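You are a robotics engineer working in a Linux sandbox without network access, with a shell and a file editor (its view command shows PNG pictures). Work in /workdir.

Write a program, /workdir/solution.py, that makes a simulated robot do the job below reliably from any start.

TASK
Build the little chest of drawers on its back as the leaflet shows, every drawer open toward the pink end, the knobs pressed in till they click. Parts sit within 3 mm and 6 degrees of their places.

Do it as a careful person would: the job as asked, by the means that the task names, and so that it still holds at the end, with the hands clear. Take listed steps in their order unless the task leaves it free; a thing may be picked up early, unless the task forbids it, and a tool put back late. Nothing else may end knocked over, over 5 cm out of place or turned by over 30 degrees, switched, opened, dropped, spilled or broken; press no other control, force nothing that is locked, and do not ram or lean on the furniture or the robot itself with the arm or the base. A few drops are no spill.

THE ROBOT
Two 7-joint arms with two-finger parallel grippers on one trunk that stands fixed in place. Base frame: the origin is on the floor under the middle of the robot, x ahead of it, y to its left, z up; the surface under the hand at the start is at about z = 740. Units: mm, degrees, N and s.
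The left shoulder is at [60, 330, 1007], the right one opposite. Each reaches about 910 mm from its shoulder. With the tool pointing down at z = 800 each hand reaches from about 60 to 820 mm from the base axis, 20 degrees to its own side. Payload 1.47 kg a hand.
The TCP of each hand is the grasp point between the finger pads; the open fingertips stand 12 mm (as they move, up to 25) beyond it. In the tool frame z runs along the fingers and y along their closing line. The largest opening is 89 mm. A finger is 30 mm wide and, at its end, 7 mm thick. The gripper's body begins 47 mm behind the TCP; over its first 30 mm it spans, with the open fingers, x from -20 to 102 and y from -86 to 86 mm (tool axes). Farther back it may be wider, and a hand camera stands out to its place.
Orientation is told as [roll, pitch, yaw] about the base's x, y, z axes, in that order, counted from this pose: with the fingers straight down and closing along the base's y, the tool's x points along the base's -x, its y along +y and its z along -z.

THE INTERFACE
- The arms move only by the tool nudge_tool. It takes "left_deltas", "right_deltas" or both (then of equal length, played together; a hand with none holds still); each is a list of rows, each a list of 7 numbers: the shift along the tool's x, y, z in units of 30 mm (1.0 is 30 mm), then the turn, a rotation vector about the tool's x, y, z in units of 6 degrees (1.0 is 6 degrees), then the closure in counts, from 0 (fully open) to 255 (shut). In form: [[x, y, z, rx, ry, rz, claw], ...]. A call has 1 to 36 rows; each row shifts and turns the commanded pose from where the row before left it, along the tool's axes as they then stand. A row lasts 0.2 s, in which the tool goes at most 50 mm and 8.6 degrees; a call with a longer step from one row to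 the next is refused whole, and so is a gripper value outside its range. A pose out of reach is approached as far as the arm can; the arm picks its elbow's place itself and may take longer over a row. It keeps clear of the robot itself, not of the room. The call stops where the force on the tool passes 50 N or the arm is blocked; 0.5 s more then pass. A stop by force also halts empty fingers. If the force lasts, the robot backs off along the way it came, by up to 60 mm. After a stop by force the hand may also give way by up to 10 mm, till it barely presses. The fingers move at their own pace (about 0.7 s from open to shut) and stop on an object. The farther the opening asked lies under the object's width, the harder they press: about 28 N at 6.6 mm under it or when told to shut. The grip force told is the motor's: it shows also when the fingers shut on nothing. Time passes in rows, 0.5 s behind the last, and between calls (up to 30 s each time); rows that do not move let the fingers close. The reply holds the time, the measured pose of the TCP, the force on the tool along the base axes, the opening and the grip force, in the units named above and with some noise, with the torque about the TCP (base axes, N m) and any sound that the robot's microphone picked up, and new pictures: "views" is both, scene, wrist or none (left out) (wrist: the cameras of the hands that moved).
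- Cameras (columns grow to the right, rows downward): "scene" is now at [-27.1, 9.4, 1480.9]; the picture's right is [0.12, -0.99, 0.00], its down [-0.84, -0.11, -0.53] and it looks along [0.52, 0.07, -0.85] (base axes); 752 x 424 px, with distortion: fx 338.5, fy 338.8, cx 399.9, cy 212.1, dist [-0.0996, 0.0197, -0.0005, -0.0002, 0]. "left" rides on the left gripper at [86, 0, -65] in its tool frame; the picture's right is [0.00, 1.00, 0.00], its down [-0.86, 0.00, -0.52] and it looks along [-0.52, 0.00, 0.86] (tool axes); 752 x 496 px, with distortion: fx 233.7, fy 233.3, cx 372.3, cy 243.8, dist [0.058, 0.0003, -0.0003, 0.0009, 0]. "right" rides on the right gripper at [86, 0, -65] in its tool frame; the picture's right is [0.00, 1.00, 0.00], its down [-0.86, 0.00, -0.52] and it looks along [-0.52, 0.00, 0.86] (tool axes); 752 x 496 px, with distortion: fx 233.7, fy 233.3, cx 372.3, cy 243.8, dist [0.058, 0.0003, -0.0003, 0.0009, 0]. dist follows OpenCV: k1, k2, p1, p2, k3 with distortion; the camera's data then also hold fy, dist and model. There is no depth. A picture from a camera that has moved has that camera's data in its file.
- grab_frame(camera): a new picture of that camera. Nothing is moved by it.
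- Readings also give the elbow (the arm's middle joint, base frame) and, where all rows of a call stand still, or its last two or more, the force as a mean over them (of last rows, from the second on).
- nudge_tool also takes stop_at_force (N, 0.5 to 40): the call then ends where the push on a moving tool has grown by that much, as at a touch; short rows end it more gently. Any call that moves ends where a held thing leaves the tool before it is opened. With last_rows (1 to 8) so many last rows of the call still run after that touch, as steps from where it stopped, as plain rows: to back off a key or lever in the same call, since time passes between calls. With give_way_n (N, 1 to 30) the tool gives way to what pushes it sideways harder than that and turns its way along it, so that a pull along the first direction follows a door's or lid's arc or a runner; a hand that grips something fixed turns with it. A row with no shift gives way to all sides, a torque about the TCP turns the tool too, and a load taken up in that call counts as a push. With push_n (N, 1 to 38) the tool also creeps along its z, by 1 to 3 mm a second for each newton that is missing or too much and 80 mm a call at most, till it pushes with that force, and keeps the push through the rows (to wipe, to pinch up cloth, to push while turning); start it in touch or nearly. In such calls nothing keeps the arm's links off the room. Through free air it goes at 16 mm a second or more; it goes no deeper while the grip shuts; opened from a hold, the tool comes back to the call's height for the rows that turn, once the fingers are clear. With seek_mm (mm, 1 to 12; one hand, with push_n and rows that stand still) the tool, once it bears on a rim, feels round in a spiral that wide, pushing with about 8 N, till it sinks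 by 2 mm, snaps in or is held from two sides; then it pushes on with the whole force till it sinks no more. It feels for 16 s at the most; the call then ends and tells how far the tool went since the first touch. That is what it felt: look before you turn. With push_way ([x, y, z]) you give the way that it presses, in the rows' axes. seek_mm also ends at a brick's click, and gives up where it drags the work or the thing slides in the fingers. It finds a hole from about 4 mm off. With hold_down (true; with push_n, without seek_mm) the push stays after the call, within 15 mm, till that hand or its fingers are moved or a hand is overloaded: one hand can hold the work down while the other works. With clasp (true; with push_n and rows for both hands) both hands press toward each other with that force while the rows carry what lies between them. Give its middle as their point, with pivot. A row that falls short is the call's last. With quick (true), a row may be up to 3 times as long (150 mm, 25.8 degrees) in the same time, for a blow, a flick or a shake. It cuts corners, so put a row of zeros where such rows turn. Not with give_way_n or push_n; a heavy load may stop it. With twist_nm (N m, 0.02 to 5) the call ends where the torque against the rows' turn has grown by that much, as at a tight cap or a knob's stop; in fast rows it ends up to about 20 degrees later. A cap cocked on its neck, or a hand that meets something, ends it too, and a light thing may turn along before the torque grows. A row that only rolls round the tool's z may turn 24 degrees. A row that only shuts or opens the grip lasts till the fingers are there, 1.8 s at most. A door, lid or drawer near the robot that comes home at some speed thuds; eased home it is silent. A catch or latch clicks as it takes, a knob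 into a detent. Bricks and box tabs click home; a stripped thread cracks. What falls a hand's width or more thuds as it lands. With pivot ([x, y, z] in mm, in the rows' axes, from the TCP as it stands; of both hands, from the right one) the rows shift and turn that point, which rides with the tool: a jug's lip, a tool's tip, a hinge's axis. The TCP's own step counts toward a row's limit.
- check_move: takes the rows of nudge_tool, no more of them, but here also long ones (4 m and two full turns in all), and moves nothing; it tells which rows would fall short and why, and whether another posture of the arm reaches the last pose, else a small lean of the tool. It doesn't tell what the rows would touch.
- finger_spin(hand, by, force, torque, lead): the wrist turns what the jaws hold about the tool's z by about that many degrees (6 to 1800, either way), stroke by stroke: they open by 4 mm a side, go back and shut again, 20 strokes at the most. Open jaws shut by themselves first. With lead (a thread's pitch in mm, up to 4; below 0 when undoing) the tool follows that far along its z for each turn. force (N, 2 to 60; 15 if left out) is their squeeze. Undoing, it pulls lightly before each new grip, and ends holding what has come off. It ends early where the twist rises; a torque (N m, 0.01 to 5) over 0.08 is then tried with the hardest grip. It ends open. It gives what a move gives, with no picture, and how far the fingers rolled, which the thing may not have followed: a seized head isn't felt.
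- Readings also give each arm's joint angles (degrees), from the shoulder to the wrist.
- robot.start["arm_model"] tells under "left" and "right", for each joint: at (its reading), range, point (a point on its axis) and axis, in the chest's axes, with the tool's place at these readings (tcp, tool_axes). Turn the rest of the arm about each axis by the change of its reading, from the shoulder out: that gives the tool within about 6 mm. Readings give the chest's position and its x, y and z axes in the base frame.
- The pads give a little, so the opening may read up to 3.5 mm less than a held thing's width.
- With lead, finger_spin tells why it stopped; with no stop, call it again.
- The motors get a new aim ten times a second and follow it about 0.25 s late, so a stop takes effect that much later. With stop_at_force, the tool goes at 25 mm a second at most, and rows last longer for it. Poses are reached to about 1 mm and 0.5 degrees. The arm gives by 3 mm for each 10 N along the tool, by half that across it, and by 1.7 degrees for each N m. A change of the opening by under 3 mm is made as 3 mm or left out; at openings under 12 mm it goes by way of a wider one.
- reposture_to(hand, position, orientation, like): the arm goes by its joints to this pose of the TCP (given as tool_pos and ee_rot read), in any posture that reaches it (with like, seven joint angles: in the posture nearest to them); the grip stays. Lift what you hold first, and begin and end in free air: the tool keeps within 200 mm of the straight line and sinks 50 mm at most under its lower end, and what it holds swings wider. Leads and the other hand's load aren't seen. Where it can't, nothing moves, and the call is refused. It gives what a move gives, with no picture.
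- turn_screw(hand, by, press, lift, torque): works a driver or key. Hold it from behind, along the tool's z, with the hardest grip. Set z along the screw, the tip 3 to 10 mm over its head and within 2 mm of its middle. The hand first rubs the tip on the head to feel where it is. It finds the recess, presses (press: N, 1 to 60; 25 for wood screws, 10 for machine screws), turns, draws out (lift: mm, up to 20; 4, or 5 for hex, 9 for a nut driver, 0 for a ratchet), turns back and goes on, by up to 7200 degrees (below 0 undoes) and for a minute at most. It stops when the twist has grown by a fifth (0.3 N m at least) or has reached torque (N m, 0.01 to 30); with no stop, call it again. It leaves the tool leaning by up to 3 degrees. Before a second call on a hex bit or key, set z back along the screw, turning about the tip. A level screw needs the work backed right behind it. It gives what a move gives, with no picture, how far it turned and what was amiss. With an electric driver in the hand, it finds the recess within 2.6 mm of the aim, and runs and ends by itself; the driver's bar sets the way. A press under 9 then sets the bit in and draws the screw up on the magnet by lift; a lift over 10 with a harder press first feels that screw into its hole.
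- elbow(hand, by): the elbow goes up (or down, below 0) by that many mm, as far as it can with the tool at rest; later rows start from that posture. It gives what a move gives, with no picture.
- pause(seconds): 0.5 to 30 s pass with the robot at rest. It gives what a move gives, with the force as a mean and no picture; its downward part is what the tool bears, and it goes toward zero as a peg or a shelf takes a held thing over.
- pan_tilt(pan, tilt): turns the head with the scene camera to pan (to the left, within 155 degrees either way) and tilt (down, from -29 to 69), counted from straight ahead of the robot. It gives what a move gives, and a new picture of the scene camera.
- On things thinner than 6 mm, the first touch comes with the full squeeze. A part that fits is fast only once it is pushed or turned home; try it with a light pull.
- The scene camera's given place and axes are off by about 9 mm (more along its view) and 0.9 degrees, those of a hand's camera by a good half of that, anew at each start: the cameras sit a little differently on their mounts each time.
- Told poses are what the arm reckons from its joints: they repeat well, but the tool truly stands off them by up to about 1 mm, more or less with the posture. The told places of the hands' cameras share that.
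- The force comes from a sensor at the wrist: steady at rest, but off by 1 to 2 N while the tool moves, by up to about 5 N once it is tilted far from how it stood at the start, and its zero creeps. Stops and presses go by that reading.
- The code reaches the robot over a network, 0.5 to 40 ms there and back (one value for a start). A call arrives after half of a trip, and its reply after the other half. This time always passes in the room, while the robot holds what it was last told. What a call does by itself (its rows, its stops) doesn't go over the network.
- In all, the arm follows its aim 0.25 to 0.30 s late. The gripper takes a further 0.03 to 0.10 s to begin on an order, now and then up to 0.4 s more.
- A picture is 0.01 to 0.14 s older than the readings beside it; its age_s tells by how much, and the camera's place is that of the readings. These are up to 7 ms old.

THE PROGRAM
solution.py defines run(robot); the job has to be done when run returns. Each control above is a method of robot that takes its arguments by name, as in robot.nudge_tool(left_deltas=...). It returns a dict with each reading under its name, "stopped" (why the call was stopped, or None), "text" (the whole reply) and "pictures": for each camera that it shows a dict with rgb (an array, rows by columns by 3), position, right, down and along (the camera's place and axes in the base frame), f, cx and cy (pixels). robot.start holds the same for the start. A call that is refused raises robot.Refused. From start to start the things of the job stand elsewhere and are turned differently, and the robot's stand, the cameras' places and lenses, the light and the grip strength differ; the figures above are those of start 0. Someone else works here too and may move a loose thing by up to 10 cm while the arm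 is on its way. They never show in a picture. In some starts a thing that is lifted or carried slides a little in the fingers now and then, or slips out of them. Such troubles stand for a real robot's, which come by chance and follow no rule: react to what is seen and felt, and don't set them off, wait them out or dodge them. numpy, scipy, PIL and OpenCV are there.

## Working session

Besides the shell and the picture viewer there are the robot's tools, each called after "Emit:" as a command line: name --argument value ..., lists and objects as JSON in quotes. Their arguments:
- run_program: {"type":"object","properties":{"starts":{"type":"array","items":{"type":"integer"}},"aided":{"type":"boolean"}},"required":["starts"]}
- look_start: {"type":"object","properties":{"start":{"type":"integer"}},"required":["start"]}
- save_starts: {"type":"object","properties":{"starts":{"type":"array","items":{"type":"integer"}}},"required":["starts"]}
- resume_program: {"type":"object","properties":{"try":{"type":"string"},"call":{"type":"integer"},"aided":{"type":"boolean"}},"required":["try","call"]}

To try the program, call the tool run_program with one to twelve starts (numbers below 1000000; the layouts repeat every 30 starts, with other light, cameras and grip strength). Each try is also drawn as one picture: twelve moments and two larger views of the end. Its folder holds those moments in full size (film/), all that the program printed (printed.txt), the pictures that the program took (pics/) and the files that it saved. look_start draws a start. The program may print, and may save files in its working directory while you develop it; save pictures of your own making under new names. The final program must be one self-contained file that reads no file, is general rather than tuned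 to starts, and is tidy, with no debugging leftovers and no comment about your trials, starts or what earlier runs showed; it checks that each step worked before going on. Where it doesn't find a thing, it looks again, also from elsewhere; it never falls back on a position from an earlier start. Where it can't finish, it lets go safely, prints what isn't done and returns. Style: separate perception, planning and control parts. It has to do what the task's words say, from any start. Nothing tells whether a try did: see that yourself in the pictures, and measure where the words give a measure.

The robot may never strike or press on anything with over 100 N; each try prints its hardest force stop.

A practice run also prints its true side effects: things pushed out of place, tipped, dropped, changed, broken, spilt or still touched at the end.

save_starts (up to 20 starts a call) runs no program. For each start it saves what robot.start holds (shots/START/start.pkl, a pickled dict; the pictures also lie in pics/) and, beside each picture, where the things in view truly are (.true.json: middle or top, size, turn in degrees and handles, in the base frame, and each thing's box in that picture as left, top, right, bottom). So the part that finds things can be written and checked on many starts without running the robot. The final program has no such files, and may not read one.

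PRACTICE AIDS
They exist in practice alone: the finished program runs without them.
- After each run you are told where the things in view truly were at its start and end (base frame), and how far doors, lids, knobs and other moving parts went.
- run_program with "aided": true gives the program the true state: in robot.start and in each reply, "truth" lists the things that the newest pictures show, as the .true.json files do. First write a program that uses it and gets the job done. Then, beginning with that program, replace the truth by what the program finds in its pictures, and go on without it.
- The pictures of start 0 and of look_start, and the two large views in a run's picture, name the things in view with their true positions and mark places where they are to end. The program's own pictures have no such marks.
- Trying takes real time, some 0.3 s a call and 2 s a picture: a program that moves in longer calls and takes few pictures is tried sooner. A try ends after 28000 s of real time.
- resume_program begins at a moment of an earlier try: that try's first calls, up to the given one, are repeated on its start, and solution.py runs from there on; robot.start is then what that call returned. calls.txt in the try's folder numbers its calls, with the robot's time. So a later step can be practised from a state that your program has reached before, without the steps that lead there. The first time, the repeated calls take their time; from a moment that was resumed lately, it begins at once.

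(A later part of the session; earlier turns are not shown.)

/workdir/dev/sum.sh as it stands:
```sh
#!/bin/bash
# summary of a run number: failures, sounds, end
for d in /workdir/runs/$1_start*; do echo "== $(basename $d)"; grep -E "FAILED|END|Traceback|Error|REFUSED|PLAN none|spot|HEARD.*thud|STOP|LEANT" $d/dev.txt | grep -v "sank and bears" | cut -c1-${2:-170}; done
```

Emit:
run_program --starts '[20,21,22,23,24,25,26]' --aided true

```text
start 20: the program ran to its end; ended at 1247 s after 743 calls; force stops 0; side effects: none; picture: runs/042_start20/film.png
truly, at the start (base frame, mm): gold chest back middle [420.0, 208.0, 748.0], turned -107.0 degrees; blue chest sleeve middle [345.0, 409.0, 770.0], turned 84.0 degrees; two-slot divider middle [489.0, 400.0, 776.0], turned -90.0 degrees; one-slot divider middle [526.0, 400.0, 776.0], turned -90.0 degrees; one-slot divider middle [562.0, 400.0, 776.0], turned -90.0 degrees; pink little drawer middle [287.0, 68.0, 770.0], turned -129.0 degrees; pink little drawer middle [481.0, 63.0, 770.0], turned -26.0 degrees; white little drawer middle [319.0, -15.0, 770.0], turned -110.0 degrees; white little drawer middle [403.0, 1.0, 770.0], turned -105.0 degrees; teal little drawer middle [286.0, -117.0, 770.0], turned -110.0 degrees; teal little drawer middle [467.0, -100.0, 770.0], turned -90.0 degrees; drawer knob middle [364.0, -98.0, 747.0], turned 152.0 degrees; drawer knob middle [514.0, -92.0, 747.0], turned 70.0 degrees; drawer knob middle [564.0, 309.0, 747.0], turned 116.0 degrees; drawer knob middle [564.0, 199.0, 747.0], turned 17.0 degrees; drawer knob middle [433.0, -159.0, 747.0], turned -9.0 degrees
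truly, at the end (base frame, mm): gold chest back middle [420.0, 211.0, 748.0], turned -107.0 degrees; blue chest sleeve middle [420.0, 211.0, 773.0], turned 74.0 degrees; two-slot divider middle [420.0, 211.0, 773.0], turned 164.0 degrees; one-slot divider middle [440.0, 205.0, 773.0], turned -106.0 degrees; one-slot divider middle [399.0, 217.0, 773.0], turned 73.0 degrees; pink little drawer middle [470.0, 228.0, 773.0], turned 74.0 degrees; pink little drawer middle [453.0, 170.0, 773.0], turned 74.0 degrees; white little drawer middle [429.0, 240.0, 773.0], turned 73.0 degrees; white little drawer middle [412.0, 182.0, 773.0], turned 74.0 degrees; teal little drawer middle [386.0, 251.0, 773.0], turned 74.0 degrees; teal little drawer middle [370.0, 195.0, 773.0], turned 73.0 degrees; drawer knob middle [370.0, 195.0, 808.0], turned -59.0 degrees; drawer knob middle [453.0, 170.0, 808.0], turned -96.0 degrees; drawer knob middle [429.0, 240.0, 808.0], turned -108.0 degrees; drawer knob middle [412.0, 182.0, 808.0], turned -71.0 degrees; drawer knob middle [386.0, 251.0, 808.0], turned -151.0 degrees
The chest is built.

start 21: the program ran to its end; ended at 442 s after 226 calls; force stops 0; side effects: none; picture: runs/042_start21/film.png
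truly, at the start (base frame, mm): gold chest back middle [583.0, 211.0, 748.0], turned -95.0 degrees; blue chest sleeve middle [449.0, 386.0, 770.0], turned 62.0 degrees; two-slot divider middle [589.0, 400.0, 776.0], turned -90.0 degrees; one-slot divider middle [626.0, 400.0, 776.0], turned -90.0 degrees; one-slot divider middle [662.0, 400.0, 776.0], turned -90.0 degrees; pink little drawer middle [410.0, 103.0, 770.0], turned -19.0 degrees; pink little drawer middle [500.0, 66.0, 770.0], turned -104.0 degrees; white little drawer middle [425.0, -4.0, 770.0], turned 9.0 degrees; white little drawer middle [550.0, -40.0, 770.0], turned -31.0 degrees; teal little drawer middle [453.0, -119.0, 770.0], turned -109.0 degrees; teal little drawer middle [517.0, -111.0, 770.0], turned -91.0 degrees; drawer knob middle [765.0, -33.0, 747.0], turned -178.0 degrees; drawer knob middle [468.0, -185.0, 747.0], turned 17.0 degrees; drawer knob middle [592.0, 73.0, 747.0], turned -141.0 degrees; drawer knob middle [713.0, -97.0, 747.0], turned -13.0 degrees; drawer knob middle [683.0, -196.0, 747.0], turned -12.0 degrees
truly, at the end (base frame, mm): gold chest back middle [583.0, 211.0, 748.0], turned -95.0 degrees; blue chest sleeve middle [582.0, 212.0, 773.0], turned 85.0 degrees; two-slot divider middle [582.0, 211.0, 773.0], turned -5.0 degrees; one-slot divider middle [588.0, 303.0, 749.0], turned 175.0 degrees; one-slot divider middle [604.0, 210.0, 773.0], turned 85.0 degrees; pink little drawer middle [410.0, 103.0, 770.0], turned -19.0 degrees; pink little drawer middle [500.0, 66.0, 770.0], turned -104.0 degrees; white little drawer middle [425.0, -4.0, 770.0], turned 9.0 degrees; white little drawer middle [550.0, -40.0, 770.0], turned -31.0 degrees; teal little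 drawer middle [453.0, -119.0, 770.0], turned -109.0 degrees; teal little drawer middle [517.0, -111.0, 770.0], turned -91.0 degrees; drawer knob middle [468.0, -185.0, 747.0], turned 17.0 degrees; drawer knob middle [592.0, 73.0, 747.0], turned -141.0 degrees; drawer knob middle [683.0, -196.0, 747.0], turned -12.0 degrees; drawer knob middle [595.0, -124.0, 747.0], turned -52.0 degrees; black ring box middle [480.0, -325.0, 753.0], turned -95.0 degrees
Not built in: pink drawer, pink drawer, teal drawer, teal drawer, white drawer, white drawer, cross divider, knob, knob, knob, knob, knob, knob

start 22: the program ran to its end; ended at 1190 s after 677 calls; force stops 0; side effects: none; picture: runs/042_start22/film.png
truly, at the start (base frame, mm): gold chest back middle [539.0, 203.0, 748.0], turned 102.0 degrees; blue chest sleeve middle [454.0, 377.0, 770.0], turned 177.0 degrees; two-slot divider middle [589.0, 400.0, 776.0], turned -90.0 degrees; one-slot divider middle [626.0, 400.0, 776.0], turned -90.0 degrees; one-slot divider middle [662.0, 400.0, 776.0], turned -90.0 degrees; pink little drawer middle [374.0, 106.0, 770.0], turned 109.0 degrees; pink little drawer middle [461.0, 60.0, 770.0], turned -63.0 degrees; white little drawer middle [395.0, -26.0, 770.0], turned -68.0 degrees; white little drawer middle [514.0, -38.0, 770.0], turned -99.0 degrees; teal little drawer middle [475.0, -135.0, 770.0], turned -73.0 degrees; teal little drawer middle [598.0, -27.0, 770.0], turned -113.0 degrees; drawer knob middle [784.0, -79.0, 747.0], turned 10.0 degrees; drawer knob middle [682.0, 212.0, 747.0], turned 174.0 degrees; drawer knob middle [615.0, 33.0, 747.0], turned -72.0 degrees; drawer knob middle [661.0, 271.0, 747.0], turned 117.0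 degrees; drawer knob middle [592.0, -146.0, 747.0], turned -12.0 degrees
truly, at the end (base frame, mm): gold chest back middle [543.0, 205.0, 748.0], turned 101.0 degrees; blue chest sleeve middle [544.0, 205.0, 773.0], turned 101.0 degrees; two-slot divider middle [544.0, 205.0, 773.0], turned -169.0 degrees; one-slot divider middle [523.0, 201.0, 773.0], turned 101.0 degrees; one-slot divider middle [565.0, 209.0, 773.0], turned -79.0 degrees; pink little drawer middle [592.0, 184.0, 773.0], turned 101.0 degrees; pink little drawer middle [581.0, 242.0, 773.0], turned 101.0 degrees; white little drawer middle [550.0, 177.0, 773.0], turned 101.0 degrees; white little drawer middle [539.0, 234.0, 773.0], turned 101.0 degrees; teal little drawer middle [496.0, 226.0, 773.0], turned 101.0 degrees; teal little drawer middle [507.0, 168.0, 773.0], turned 101.0 degrees; drawer knob middle [592.0, 184.0, 808.0], turned -74.0 degrees; drawer knob middle [550.0, 177.0, 808.0], turned -47.0 degrees; drawer knob middle [496.0, 226.0, 808.0], turned -166.0 degrees; drawer knob middle [581.0, 242.0, 808.0], turned -74.0 degrees; drawer knob middle [507.0, 168.0, 808.0], turned -63.0 degrees
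The chest is built.

start 23: the program ran to its end; ended at 1148 s after 667 calls; force stops 0; side effects: none; picture: runs/042_start23/film.png
truly, at the start (base frame, mm): gold chest back middle [451.0, 122.0, 748.0], turned 61.0 degrees; blue chest sleeve middle [328.0, 342.0, 770.0], turned 64.0 degrees; two-slot divider middle [489.0, 300.0, 776.0], turned -90.0 degrees; one-slot divider middle [526.0, 300.0, 776.0], turned -90.0 degrees; one-slot divider middle [562.0, 300.0, 776.0], turned -90.0 degrees; pink little drawer middle [305.0, 81.0, 770.0], turned -87.0 degrees; pink little drawer middle [413.0, -26.0, 770.0], turned -112.0 degrees; white little drawer middle [298.0, -70.0, 770.0], turned -79.0 degrees; white little drawer middle [423.0, -115.0, 770.0], turned -143.0 degrees; teal little drawer middle [266.0, -164.0, 770.0], turned -124.0 degrees; teal little drawer middle [366.0, -223.0, 770.0], turned -61.0 degrees; drawer knob middle [469.0, -209.0, 747.0], turned -65.0 degrees; drawer knob middle [490.0, -86.0, 747.0], turned 154.0 degrees; drawer knob middle [594.0, 28.0, 747.0], turned -75.0 degrees; drawer knob middle [508.0, -191.0, 747.0], turned 37.0 degrees; drawer knob middle [352.0, -12.0, 747.0], turned 91.0 degrees
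truly, at the end (base frame, mm): gold chest back middle [457.0, 123.0, 748.0], turned 61.0 degrees; blue chest sleeve middle [458.0, 123.0, 773.0], turned 61.0 degrees; two-slot divider middle [458.0, 123.0, 773.0], turned -29.0 degrees; one-slot divider middle [439.0, 133.0, 773.0], turned 61.0 degrees; one-slot divider middle [477.0, 113.0, 773.0], turned 61.0 degrees; pink little drawer middle [482.0, 77.0, 773.0], turned 61.0 degrees; pink little drawer middle [510.0, 128.0, 773.0], turned 61.0 degrees; white little drawer middle [444.0, 97.0, 773.0], turned 61.0 degrees; white little drawer middle [473.0, 149.0, 773.0], turned 61.0 degrees; teal little drawer middle [407.0, 118.0, 773.0], turned 61.0 degrees; teal little drawer middle [435.0, 170.0, 773.0], turned 61.0 degrees; drawer knob middle [473.0, 149.0, 808.0], turned 151.0 degrees; drawer knob middle [435.0, 170.0, 808.0], turned -161.0 degrees; drawer knob middle [510.0, 128.0, 808.0], turned -90.0 degrees; drawer knob middle [482.0, 77.0, 808.0], turned -104.0 degrees; drawer knob middle [407.0, 118.0, 808.0], turned -89.0 degrees
The chest is built.

start 24: the program ran to its end; ended at 1193 s after 657 calls; force stops 0; side effects: none; picture: runs/042_start24/film.png
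truly, at the start (base frame, mm): gold chest back middle [540.0, 118.0, 748.0], turned -18.0 degrees; blue chest sleeve middle [464.0, 305.0, 770.0], turned 167.0 degrees; two-slot divider middle [589.0, 300.0, 776.0], turned -90.0 degrees; one-slot divider middle [626.0, 300.0, 776.0], turned -90.0 degrees; one-slot divider middle [662.0, 300.0, 776.0], turned -90.0 degrees; pink little drawer middle [360.0, 26.0, 770.0], turned -94.0 degrees; pink little drawer middle [435.0, -17.0, 770.0], turned -86.0 degrees; white little drawer middle [526.0, -27.0, 770.0], turned -3.0 degrees; white little drawer middle [529.0, -131.0, 770.0], turned -106.0 degrees; teal little drawer middle [392.0, -171.0, 770.0], turned 135.0 degrees; teal little drawer middle [479.0, -213.0, 770.0], turned -72.0 degrees; drawer knob middle [593.0, -160.0, 747.0], turned 156.0 degrees; drawer knob middle [586.0, -210.0, 747.0], turned 139.0 degrees; drawer knob middle [613.0, -283.0, 747.0], turned -116.0 degrees; drawer knob middle [734.0, -139.0, 747.0], turned -139.0 degrees; drawer knob middle [610.0, -31.0, 747.0], turned 144.0 degrees
truly, at the end (base frame, mm): gold chest back middle [541.0, 122.0, 748.0], turned -18.0 degrees; blue chest sleeve middle [541.0, 122.0, 773.0], turned 162.0 degrees; two-slot divider middle [541.0, 122.0, 773.0], turned -108.0 degrees; one-slot divider middle [548.0, 142.0, 773.0], turned 162.0 degrees; one-slot divider middle [534.0, 102.0, 773.0], turned -18.0 degrees; pink little drawer middle [526.0, 173.0, 773.0], turned 162.0 degrees; pink little drawer middle [583.0, 153.0, 773.0], turned 162.0 degrees; white little drawer middle [570.0, 113.0, 773.0], turned 162.0 degrees; white little drawer middle [513.0, 131.0, 773.0], turned 162.0 degrees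; teal little drawer middle [500.0, 92.0, 773.0], turned 162.0 degrees; teal little drawer middle [555.0, 72.0, 773.0], turned 163.0 degrees; drawer knob middle [500.0, 92.0, 808.0], turned 108.0 degrees; drawer knob middle [526.0, 173.0, 808.0], turned 146.0 degrees; drawer knob middle [583.0, 153.0, 808.0], turned 162.0 degrees; drawer knob middle [734.0, -139.0, 747.0], turned -139.0 degrees; drawer knob middle [555.0, 72.0, 808.0], turned -122.0 degrees
Not built in: knob

start 25: the program ran to its end; ended at 957 s after 546 calls; force stops 0; side effects: none; picture: runs/042_start25/film.png
truly, at the start (base frame, mm): gold chest back middle [383.0, 123.0, 748.0], turned -113.0 degrees; blue chest sleeve middle [361.0, 359.0, 770.0], turned 7.0 degrees; two-slot divider middle [489.0, 300.0, 776.0], turned -90.0 degrees; one-slot divider middle [526.0, 300.0, 776.0], turned -90.0 degrees; one-slot divider middle [562.0, 300.0, 776.0], turned -90.0 degrees; pink little drawer middle [360.0, -45.0, 770.0], turned -100.0 degrees; pink little drawer middle [435.0, -31.0, 770.0], turned -46.0 degrees; white little drawer middle [281.0, -35.0, 770.0], turned -68.0 degrees; white little drawer middle [341.0, -127.0, 770.0], turned -103.0 degrees; teal little drawer middle [290.0, -239.0, 770.0], turned -66.0 degrees; teal little drawer middle [368.0, -222.0, 770.0], turned 30.0 degrees; drawer knob middle [594.0, -106.0, 747.0], turned -58.0 degrees; drawer knob middle [654.0, -185.0, 747.0], turned -128.0 degrees; drawer knob middle [408.0, -152.0, 747.0], turned -97.0 degrees; drawer knob middle [700.0, -182.0, 747.0], turned 125.0 degrees; drawer knob middle [472.0, -158.0, 747.0], turned -160.0 degrees
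truly, at the end (base frame, mm): gold chest back middle [385.0, 123.0, 748.0], turned -113.0 degrees; blue chest sleeve middle [385.0, 123.0, 773.0], turned 67.0 degrees; two-slot divider middle [385.0, 123.0, 773.0], turned -23.0 degrees; one-slot divider middle [405.0, 115.0, 773.0], turned 67.0 degrees; one-slot divider middle [365.0, 131.0, 773.0], turned -113.0 degrees; pink little drawer middle [413.0, 78.0, 773.0], turned 67.0 degrees; pink little drawer middle [436.0, 133.0, 773.0], turned 67.0 degrees; white little drawer middle [397.0, 150.0, 773.0], turned 67.0 degrees; white little drawer middle [373.0, 96.0, 773.0], turned 67.0 degrees; teal little drawer middle [357.0, 167.0, 773.0], turned 67.0 degrees; teal little drawer middle [333.0, 112.0, 773.0], turned 67.0 degrees; drawer knob middle [436.0, 133.0, 808.0], turned -102.0 degrees; drawer knob middle [413.0, 78.0, 808.0], turned -86.0 degrees; drawer knob middle [333.0, 112.0, 808.0], turned -63.0 degrees; drawer knob middle [373.0, 96.0, 808.0], turned -52.0 degrees; drawer knob middle [357.0, 167.0, 808.0], turned -143.0 degrees
The chest is built.

start 26: the program ran to its end; ended at 1211 s after 676 calls; force stops 0; side effects: none; picture: runs/042_start26/film.png
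truly, at the start (base frame, mm): gold chest back middle [493.0, 113.0, 748.0], turned 120.0 degrees; blue chest sleeve middle [390.0, 307.0, 770.0], turned -110.0 degrees; two-slot divider middle [539.0, 300.0, 776.0], turned -90.0 degrees; one-slot divider middle [576.0, 300.0, 776.0], turned -90.0 degrees; one-slot divider middle [612.0, 300.0, 776.0], turned -90.0 degrees; pink little drawer middle [356.0, -1.0, 770.0], turned 85.0 degrees; pink little drawer middle [447.0, -50.0, 770.0], turned -94.0 degrees; white little drawer middle [384.0, -136.0, 770.0], turned -43.0 degrees; white little drawer middle [458.0, -146.0, 770.0], turned -97.0 degrees; teal little drawer middle [350.0, -236.0, 770.0], turned 161.0 degrees; teal little drawer middle [462.0, -226.0, 770.0], turned -70.0 degrees; drawer knob middle [650.0, -285.0, 747.0], turned -63.0 degrees; drawer knob middle [543.0, -121.0, 747.0], turned 132.0 degrees; drawer knob middle [637.0, 19.0, 747.0], turned -102.0 degrees; drawer knob middle [505.0, -76.0, 747.0], turned -40.0 degrees; drawer knob middle [717.0, -228.0, 747.0], turned 74.0 degrees
truly, at the end (base frame, mm): gold chest back middle [497.0, 116.0, 748.0], turned 119.0 degrees; blue chest sleeve middle [497.0, 116.0, 773.0], turned -61.0 degrees; two-slot divider middle [497.0, 116.0, 773.0], turned 29.0 degrees; one-slot divider middle [478.0, 106.0, 773.0], turned -61.0 degrees; one-slot divider middle [516.0, 127.0, 773.0], turned -61.0 degrees; pink little drawer middle [521.0, 164.0, 773.0], turned 119.0 degrees; pink little drawer middle [549.0, 111.0, 773.0], turned 120.0 degrees; white little drawer middle [512.0, 89.0, 773.0], turned 120.0 degrees; white little drawer middle [483.0, 143.0, 773.0], turned 119.0 degrees; teal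 little drawer middle [472.0, 70.0, 773.0], turned 119.0 degrees; teal little drawer middle [445.0, 121.0, 773.0], turned 120.0 degrees; drawer knob middle [445.0, 121.0, 808.0], turned -61.0 degrees; drawer knob middle [512.0, 89.0, 808.0], turned -93.0 degrees; drawer knob middle [472.0, 70.0, 808.0], turned -124.0 degrees; drawer knob middle [521.0, 164.0, 808.0], turned 150.0 degrees; drawer knob middle [549.0, 111.0, 808.0], turned -73.0 degrees
The chest is built.
```

```bash
cd /workdir && dev/sum.sh 042 150 | head -120
```

```text
== 042_start20
 231  357s cpu  60 p72  FAILED the cross divider does not go in
 234  360s cpu  71 p72  PLAN hand over cross divider [438.67 200.89 854.44] left g0 c16.5 spot [ 338. -130.  940.] HANDOVER g14
 254  400s cpu  81 p77  PLAN hand over cross divider [337.81 -97.49 941.47] right g14 c8.5 spot [398.  70. 940.] HANDOVER g0
 355  585s cpu 109 p101 FAILED the pink drawer is not where it was
 691 1163s cpu 200 p166 PLAN set down knob [513.5  -92.14 747.  ] left g34 c16.9 spot [ 285. -140.  747.]
 743 1247s cpu 204 p176 END ['rack', 'strip']
== 042_start21
 154  265s cpu  46 p42  HEARD ['thud']
 154  265s cpu  46 p42  STOP reposture_to stopped (left hand): the held thing left the tool; the commanded pose is now the measured one
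 154  265s cpu  46 p42  FAILED the left arm was stopped on its way: stopped (left hand): the held thing left the tool; the commanded pose is now the m
 171  299s cpu  62 p47  PLAN none
 171  299s cpu  63 p47  PLAN none
 171  299s cpu  63 p47  FAILED no hand can bring the cross divider to its place
 188  343s cpu  77 p52  PLAN none
 188  343s cpu  77 p52  FAILED no hand can bring the cross divider to its place
 205  384s cpu  93 p57  PLAN none
 205  384s cpu  93 p57  FAILED no hand can bring the cross divider to its place
 222  426s cpu 107 p62  PLAN none
 222  426s cpu 107 p62  FAILED no hand can bring the cross divider to its place
 226  442s cpu 107 p62  END ['pink drawer', 'pink drawer', 'teal drawer', 'teal drawer', 'white drawer', 'white drawer', 'cross divider', 'knob', 'kno
== 042_start22
  36   89s cpu  30 p15  FAILED the sleeve is not where it was
 433  777s cpu 132 p101 PLAN set down knob [784.14 -78.22 747.  ] left g11 c11.7 spot [ 385. -165.  747.]
 478  865s cpu 146 p109 PLAN set down knob [681.   212.98 747.  ] left g7 c9.3 spot [ 385. -165.  747.]
 548  980s cpu 161 p123 PLAN set down knob [571.58  87.56 747.  ] right g2 c8.1 spot [ 385. -165.  747.]
 615 1084s cpu 171 p137 PLAN set down knob [615.6   33.48 747.  ] left g49 c21.3 spot [ 385. -165.  747.]
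 677 1190s cpu 175 p148 END ['rack', 'strip']
== 042_start23
 192  352s cpu  70 p52  FAILED the pink drawer is not where it was
 622 1069s cpu 155 p136 FAILED the knob does not find its hole
 625 1072s cpu 161 p136 PLAN set down knob [428.69 169.04 872.02] right g1 c14.3 spot [285. -65. 747.]
 667 1148s cpu 165 p144 END ['rack', 'strip']
== 042_start24
 227  411s cpu  67 p56  FAILED the pink drawer is not where it was
 463  792s cpu 126 p110 PLAN set down knob [ 675.4  -188.36  747.  ] right g71 c18.3 spot [ 385. -165.  747.]
 507  875s cpu 143 p118 PLAN set down knob [610.32 -30.56 747.  ] right g70 c15.0 spot [ 385. -165.  747.]
 554  961s cpu 159 p126 PLAN set down knob [ 592.62 -159.72  747.  ] right g2 c7.2 spot [ 385. -165.  747.]
 597 1038s cpu 169 p134 PLAN none
 597 1038s cpu 169 p134 FAILED no hand can bring the knob to its place
 616 1083s cpu 186 p139 PLAN none
 616 1083s cpu 186 p139 FAILED no hand can bring the knob to its place
 636 1135s cpu 201 p144 PLAN none
 636 1135s cpu 201 p144 FAILED no hand can bring the knob to its place
 654 1179s cpu 215 p149 PLAN none
 654 1179s cpu 215 p149 FAILED no hand can bring the knob to its place
 657 1192s cpu 215 p149 END ['knob', 'rack', 'strip']
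== 042_start25
 376  659s cpu 105 p89  REFUSED  it found no way there; nothing moved [-14.9, 33.8, 42.1, 118.9, 79.9, 53.7, 61.7] [-33.  54.  80. 136. 162.  35. 138.
 439  770s cpu 124 p99  PLAN set down knob [ 593.6  -105.74  747.  ] left g8 c10.9 spot [ 285. -215.  747.]
 470  823s cpu 136 p105 FAILED the left arm has no free way
 486  860s cpu 144 p107 PLAN set down knob [ 653.2  -184.32  747.  ] right g9 c10.6 spot [ 285. -215.  747.]
 545  957s cpu 150 p117 END ['rack', 'strip']
== 042_start26
 222  387s cpu  75 p60  FAILED the pink drawer is not where it was
 583 1059s cpu 180 p134 PLAN set down knob [ 542.64 -121.2   747.  ] right g7 c8.3 spot [ 335. -190.  747.]
 626 1131s cpu 190 p142 PLAN set down knob [635.4   16.66 747.  ] left g3 c9.7 spot [ 335. -190.  747.]
 676 1210s cpu 194 p152 END ['rack', 'strip']
```

```bash
cd /workdir && cat src/85_fitter.py src/90_job.py
```

```text
# ======================================================================================
# Control: taking parts and building them in
# ======================================================================================


def spiral(count, pitch):
    """Offsets on the table's plane that start at zero and spread out evenly."""
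    return [turn(z=137.5 * k)[:3, 0] * pitch * math.sqrt(max(k - 1, 0)) for k in range(count)]


class Fitter:
    """Carries out a move, and checks each step of it."""

    def __init__(self, scout):
        self.scout, self.rig, self.world, self.tracker = scout, scout.rig, scout.world, scout.tracker

    def _find_again(self, thing, picture):
        """Refines the pose of the thing about to be taken; a move planned for another pose is given up."""
        if thing.kind == "knob" and not self.tracker.in_view(thing, picture):
            return
        before = thing.pose
        found = self.tracker.follow(thing, [picture])
        distance, angle = gap(before, thing.pose)
        if not found or distance > 8 or angle > 20:
            thing.lost = True
            raise Failed(f"the {thing} is not where it was")

    @staticmethod
    def _shut_on(hand, thing, grip):
        hand.set_opening(grip.width - 7)
        if abs(hand.opening - grip.width + 1) > 3.5 or hand.opening < 0.8:
            raise Failed(f"the fingers shut to {hand.opening:.1f} mm on the {thing}")
        hand.hold(thing, centred(inverse(hand.tool) @ thing.pose, inverse(grip.tool)))

    def take(self, move):
        thing, hand, grip = move.thing, move.hand, move.grip
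        self.scout.travel(hand, backed(thing.pose @ grip.tool, HOVER), [thing.pose @ grip.tool])
        hand.set_opening(grip.opening)
        self._find_again(thing, hand.look())
        clear = min(fingertip(grip.width) + 8 - apply(inverse(grip.tool), thing.shape.skin)[:, 2].min(), HOVER - 5)
        hand.go(backed(thing.pose @ grip.tool, clear), step=12)
        self._find_again(thing, hand.look())
        tool = thing.pose @ grip.tool
        hand.go(backed(tool, clear - 3))
        try:
            if hand.move(tool, step=3, stop_at_force=4) and (inverse(tool) @ hand.tool)[2, 3] < -2:
                raise Failed(f"the fingers met something on their way round the {thing}")
            if grip.bears:
                hand.go(backed(tool, -4), step=2)
            self._shut_on(hand, thing, grip)
        except Failed:
            thing.missed.append(grip)
            thing.lost = True
            hand.set_opening(grip.opening)
            hand.move(backed(hand.aim, clear), step=8)
            raise
        thing.missed = []
        hand.go(raised(hand.aim, 25), step=5)
        hand.go(raised(hand.aim, 90))
        self._check_hold(move)

    @staticmethod
    def _holds(move):
        return move.hand.opening > max(move.grip.width - 5, 0.8)

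    def _check_hold(self, move):
        if not self._holds(move):
            move.hand.load, move.thing.lost = None, True
            raise Failed(f"the {move.thing} slipped out")

    def _measure_hold(self, move):
        """Sees how the part sits between the pads. Gives the pictures, the holding hand's first."""
        hand = move.hand
        pictures = [hand.look()] + ([self.scout.motion.other(hand).look()] if move.watched else [])
        self._check_hold(move)
        if move.watched and move.action == "build in":
            self._follow_chest(pictures[:1])
            self.tracker.align(pictures[1])
        hand.hold(move.thing, inverse(pictures[0].tool) @ self.tracker.held_pose(move.thing, pictures, hand.opening))
        return pictures

    @staticmethod
    def _let_go(hand, grip):
        hand.set_opening(grip.width + 9)
        hand.load = None

    def set_down(self, move):
        thing, hand = move.thing, move.hand
        tool = move.spot @ move.grip.tool
        self.scout.travel(hand, raised(tool, 35), [tool])
        if not move.grip.bears:
            self._measure_hold(move)
            tool = move.spot @ inverse(hand.grip)
            hand.go(raised(tool, 33))
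        hand.move(raised(tool, 6), step=5, stop_at_force=5)
        hand.move(raised(tool, -2), step=1.5, stop_at_force=3)
        self._check_hold(move)
        self._let_go(hand, move.grip)
        thing.pose, thing.missed = move.spot, []
        hand.go(backed(hand.aim, 25), step=8)
        hand.go(raised(hand.aim, HOVER))
        thing.lost = thing.skin[:, 2].min() > TABLE + 1 or not self.tracker.follow(thing, [hand.look()])
        thing.troubles += 1

    def drag(self, move):
        """Sets the fingertips on or behind the part and takes it along. It is then looked for anew."""
        thing, hand = move.thing, move.hand
        tool, way = thing.pose @ move.grip.tool, move.spot @ inverse(thing.pose)
        self.scout.travel(hand, raised(tool, HOVER), [way @ tool])
        hand.set_opening(move.grip.opening)
        hand.go(raised(tool, 25), step=10)
        if move.grip.bears:
            hand.move(raised(tool, -4), step=1.5, stop_at_force=2)
            hand.press(8, rows=6, along=way[:3, 3])
        else:
            hand.move(tool, step=2, stop_at_force=3)
            hand.move(way @ raised(hand.aim, 0.5), step=4, stop_at_force=6)
        hand.go(raised(hand.aim, HOVER), step=15)
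        thing.pose, thing.lost, thing.missed = move.spot, True, []
        thing.troubles += 1

    def hand_over(self, move):
        """Passes the part to the other hand; the move is then that hand's."""
        thing, giver, taker, second = move.thing, move.hand, self.scout.motion.other(move.hand), move.second
        self.scout.travel(giver, move.spot @ move.grip.tool, [backed(move.spot @ move.grip.tool, HOVER)])
        self._measure_hold(move)
        tool = thing.pose @ second.tool
        taker.set_opening(second.opening + 4)
        self.scout.travel(taker, backed(tool, HOVER), [tool], alone=False)
        move.watched = move.grip.width < 10
        self._measure_hold(move)
        tool = thing.pose @ second.tool
        try:
            taker.go(backed(tool, 30), step=10)
            if taker.move(tool, step=4, stop_at_force=4) and (inverse(tool) @ taker.tool)[2, 3] < -3:
                raise Failed(f"the {taker.side} hand met something on its way round the {thing}")
            self._shut_on(taker, thing, second)
        except Failed:
            thing.missed.append(second)
            taker.set_opening(second.opening + 4)
            taker.move(backed(taker.aim, HOVER), step=10)
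            raise
        self._let_go(giver, move.grip)
        move.hand, move.grip, thing.missed = taker, second, []
        thing.troubles += 1
        giver.go(backed(giver.aim, HOVER), step=10)
        move.watched = second.width < 10
        self._measure_hold(move)

    def _follow_chest(self, pictures):
        if not self.tracker.follow_chest(pictures):
            self.world.base.lost = True
            raise Failed("the chest is not where it was")

    def _aim_at_seat(self, move):
        """Measures the held part and the chest in the same pictures. Gives the tool's pose with the part in its seat."""
        pictures = self._measure_hold(move)
        self._follow_chest(pictures)
        return self.tracker.opening_for(move.thing, move.place, pictures[0]) @ inverse(move.hand.grip)

    def _line_up(self, move, tool, dodge):
        """Brings the part to just over the chest, in line with its seat. Gives the tool's pose with the part seated."""
        hand, entry = move.hand, ENTRY[move.thing.kind]
        hand.go(raised(tool, entry + (16 if move.thing.kind == "knob" else 5)), step=10, rest=1)
        tool = pose(dodge) @ hand.corrected(self._aim_at_seat(move))
        hand.go(raised(tool, entry + (4 if move.thing.kind == "knob" else 2)), step=6, rest=1)
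        return tool

    def _lower(self, move, tool):
        """Lowers a part that has entered the chest, easing it past what it catches on. Tells whether it is far enough in.

        A drawer goes only so far that it slides home when it is let go."""
        hand, short = move.hand, move.grip.short
        for k, dodge in enumerate(spiral(4 if move.thing.kind in DIVIDERS else 10, 0.6)[1:]):
            aim = pose(dodge) @ tool
            if k:
                hand.go(raised(aim, hand.height_over(tool) + 3))
            if not hand.move(raised(aim, short + 4), step=3, stop_at_force=5):
                hand.move(raised(aim, short or -1.5), step=1.5, stop_at_force=6)
            self._check_hold(move)
            if hand.height_over(tool) < (0.55 * DEPTH if short else 4):
                return True
        return False

    def _slide_in(self, move, tool):
        """Lowers the part into its seat. Where it meets a rim, it is lifted and lined up anew, a little to one side."""
        hand, entry, jams = move.hand, ENTRY[move.thing.kind], 0
        for dodge in spiral(16, 0.55):
            tool = self._line_up(move, tool, dodge)
            hand.move(raised(tool, entry - 4), step=1, stop_at_force=3)
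            if hand.height_over(tool) < entry - 3:
                if self._lower(move, tool):
                    return
                jams += 1
            if jams > 3:
                break
        move.thing.missed.append(move.grip)
        raise Failed(f"the {move.thing} does not go in")

    def _click_in(self, move, tool):
        """Tries the knob's peg on its hole with light touches, and presses it in once it sinks. Tells whether it clicked.

        A touch on the drawer's front shows how high the knob sits in the fingers, which a picture can't."""
        thing, hand, entry = move.thing, move.hand, ENTRY["knob"]
        self.rig.sounds.clear()
        for along, aside, _ in spiral(18, 1.0):
            tool = self._line_up(move, tool, along * tool[:3, 2] + 0.45 * aside * tool[:3, 1])
            hand.move(raised(tool, -1), step=1, stop_at_force=3)
            self._check_hold(move)
            height = hand.height_over(tool)
            if height < 0.45 * entry:
                for force, options in ((15, dict(seek_mm=2)), (26, dict(rows=8))):
                    if not self.rig.clicked:
                        hand.press(force, **options)
                if self.rig.clicked or hand.height_over(tool) > -4:
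                    return self.rig.clicked
                break
            lower = 0.6 * (height - entry)
            hand.hold(thing, inverse(hand.tool) @ raised(thing.pose, -lower))
            tool = raised(tool, lower)
        thing.missed.append(move.grip)
        raise Failed("the knob does not find its hole")

    def press_home(self, thing):
        """Presses on a built-in part with the shut fingertips. One that is then not at its height counts as lost."""
        knob = thing.kind == "knob"
        aside = (0, 0) if knob else FITTING[thing.kind][0].tool[:2, 3]
        top = apply(self.world.seat(thing.place), (*aside, thing.shape.skin[:, 2].max()))
        hand, tool = self.scout.motion.toucher(top)
        self.scout.travel(hand, raised(tool, HOVER), [tool])
        hand.set_opening(0)
        hand.go(raised(tool, 10 if knob else 35), step=10)
        hand.move(raised(tool, -1), step=2, stop_at_force=4)
        self.rig.sounds.clear()
        hand.press(37 if knob else 12, rows=12)
        hand.press(2, rows=6)
        height = hand.height_over(tool)
        hand.go(raised(hand.aim, HOVER))
        if abs(height) > 2.2 and not (knob and self.rig.clicked):
            thing.place, thing.lost, thing.pose = None, True, raised(thing.pose, max(height, 0))
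            raise Failed(f"the {thing} is not home")

    def _check_seated(self, thing, pictures):
        height = self.tracker.height_over_seat(thing, pictures)
        if height is None and thing.kind in ("drawer", "knob"):
            thing.place, thing.lost = None, True
            raise Failed(f"the {thing} is not in its place")
        if height is None or height > 2:
            self.press_home(thing)

    def build_in(self, move):
        thing, hand = move.thing, move.hand
        tool = self.world.seat(move.place) @ move.grip.tool
        self.scout.travel(hand, raised(tool, ENTRY[thing.kind] + 40), [raised(tool, move.grip.short)])
        self._check_hold(move)
        move.watched = thing.kind in DIVIDERS and self.scout.watch(self.scout.motion.other(hand), thing)
        tool = self._aim_at_seat(move)
        clicked = self._click_in(move, tool) if thing.kind == "knob" else self._slide_in(move, tool)
        self._check_hold(move)
        self._let_go(hand, move.grip)
        thing.place, thing.pose = move.place, self.world.seat(move.place)
        hand.go(raised(hand.aim, 25), step=8)
        hand.go(raised(hand.aim, 45))
        if not clicked:
            picture = hand.look()
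            self.tracker.follow_chest([picture])
            self._check_seated(thing, [picture])
            if thing.kind == "knob":
                self.press_home(thing)

    def adopt(self, thing):
        """Counts a part that was found in a free place of the chest as built in, and presses it home."""
        place = self.world.place_reached(thing)
        if place is not None:
            thing.place, thing.pose = place, self.world.seat(place)
            self.press_home(thing)

    def inspect(self, *kinds):
        """Looks at the chest from two sides, and presses home the parts of these kinds that stand proud."""
        pictures = self.scout.close_views(self.world.base.middle, (80, -80), 170, 0.45)
        self._follow_chest(pictures)
        for thing in self.world.chest:
            if thing.kind in kinds:
                self._check_seated(thing, pictures)

    def carry_out(self, move):
        if move.hand.load is None and move.action != "drag":
            self.take(move)
        {"build in": self.build_in, "set down": self.set_down, "hand over": self.hand_over, "drag": self.drag}[move.action](move)

    def withdraw(self, move):
        """After a failure: sees whether the part is still held, and raises the hands that are low."""
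        if move.hand.load is not None:
            move.hand.set_opening(move.grip.width - 7)
            if not self._holds(move):
                move.hand.load, move.thing.lost = None, True
        for hand in self.rig.hands:
            height = TABLE + 150 - hand.tool[2, 3]
            if height > 5:
                hand.move(raised(hand.aim, min(height, 20)), step=5)
                hand.move(raised(hand.aim, max(height - 20, 0)), step=15)

# ======================================================================================
# The job
# ======================================================================================

PATIENCE = 12    # so many steps may fail with one part before it is given up
SETBACKS = Failed, ArithmeticError, ValueError, cv2.error    # a fit may also break down on a hopeless picture


class Job:
    """Builds the parts in, in the leaflet's order."""

    def __init__(self, robot):
        self.rig, self.world = Rig(robot), World()
        motion = MotionPlanner(self.world, self.rig.hands)
        self.planner, self.scout = MovePlanner(self.world, motion), Scout(self.rig, self.world, motion)
        self.fitter, self.move, self.concern = Fitter(self.scout), None, None

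    @property
    def _held(self):
        return self.move.hand.load if self.move else None

    def _plan(self, things):
        """The next move. A part that has given trouble may be in the others' way, so it is tried first."""
        if self._held:
            return self.planner.onward(self._held, self.move.hand, self.move.grip) or \
                self.planner.putting_away(self._held, self.move.hand, self.move.grip)
        known = [t for t in things if not t.lost]
        return self.planner.next_move([t for t in known if 0 < t.troubles < 3]) or self.planner.next_move(known)

    def _step(self, things):
        """One search or one move. `concern` is the thing that a failure counts against."""
        missing = [t for t in things if t.lost and (t.troubles < 3 or all(other.lost for other in things))]
        if self.world.base.lost:
            self.concern = self.world.base
            self.scout.look_for(self.concern)
        elif missing and not self._held:
            self.concern = missing[0]
            self.scout.look_for(self.concern)
            self.fitter.adopt(self.concern)
        else:
            self.concern = self._held or min((t for t in things if not t.lost), key=lambda t: t.troubles)
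            move = self._plan(things)
            if move is None:
                self.concern.lost = not self._held
                self.concern.troubles += 2
                raise Failed(f"no hand can bring the {self.concern} to its place")
            self.move, self.concern = move, move.thing
            self.fitter.carry_out(move)

    def _stage(self, kind):
        """Builds in all parts of one kind and inspects the chest. Tells whether that is done."""
        kinds = ["knob"] if kind == "knob" else list(ENTRY)
        while self.world.base.troubles < PATIENCE and (not self._held or self._held.troubles < PATIENCE):
            earliest = next((parts for parts in map(self.world.loose, ENTRY) if parts), [])
            pending = earliest if earliest and list(ENTRY).index(earliest[0].kind) <= list(ENTRY).index(kind) else []
            things = [t for t in pending if t.troubles < PATIENCE]
            if pending and not things:
                return False
            try:
                if things or self.world.base.lost:
                    self._step(things)
                else:
                    self.concern = self.world.base
                    self.fitter.inspect(*kinds)
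                    return True
            except SETBACKS:
                self.concern.troubles += 1
                if self.move:
                    self.fitter.withdraw(self.move)
        return False

    def build(self):
        """Tells whether the chest is complete."""
        self.scout.survey()
        for kind in ENTRY:
            if kind == "knob":
                self.scout.survey_knobs()
            if not self._stage(kind):
                return False
        return True

    def clear_away(self):
        """Sets down what is still held, and takes the hands away."""
        if self._held:
            move = self.planner.putting_away(self._held, self.move.hand, self.move.grip)
            if move:
                self.fitter.set_down(move)
        for hand in self.scout.motion.parking:
            self.scout.park(hand)


def run(robot):
    job, complete = Job(robot), False
    try:
        complete = job.build()
    except SETBACKS as failure:
        print("Stopped:", failure)
    try:
        job.clear_away()
    except SETBACKS as failure:
        print("The hands may not be clear:", failure)
    if complete:
        print("The chest is built.")
    else:
        print("Not built in:", ", ".join(str(t) for t in job.world.loose(*ENTRY)) or "nothing, but the last check failed")
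```

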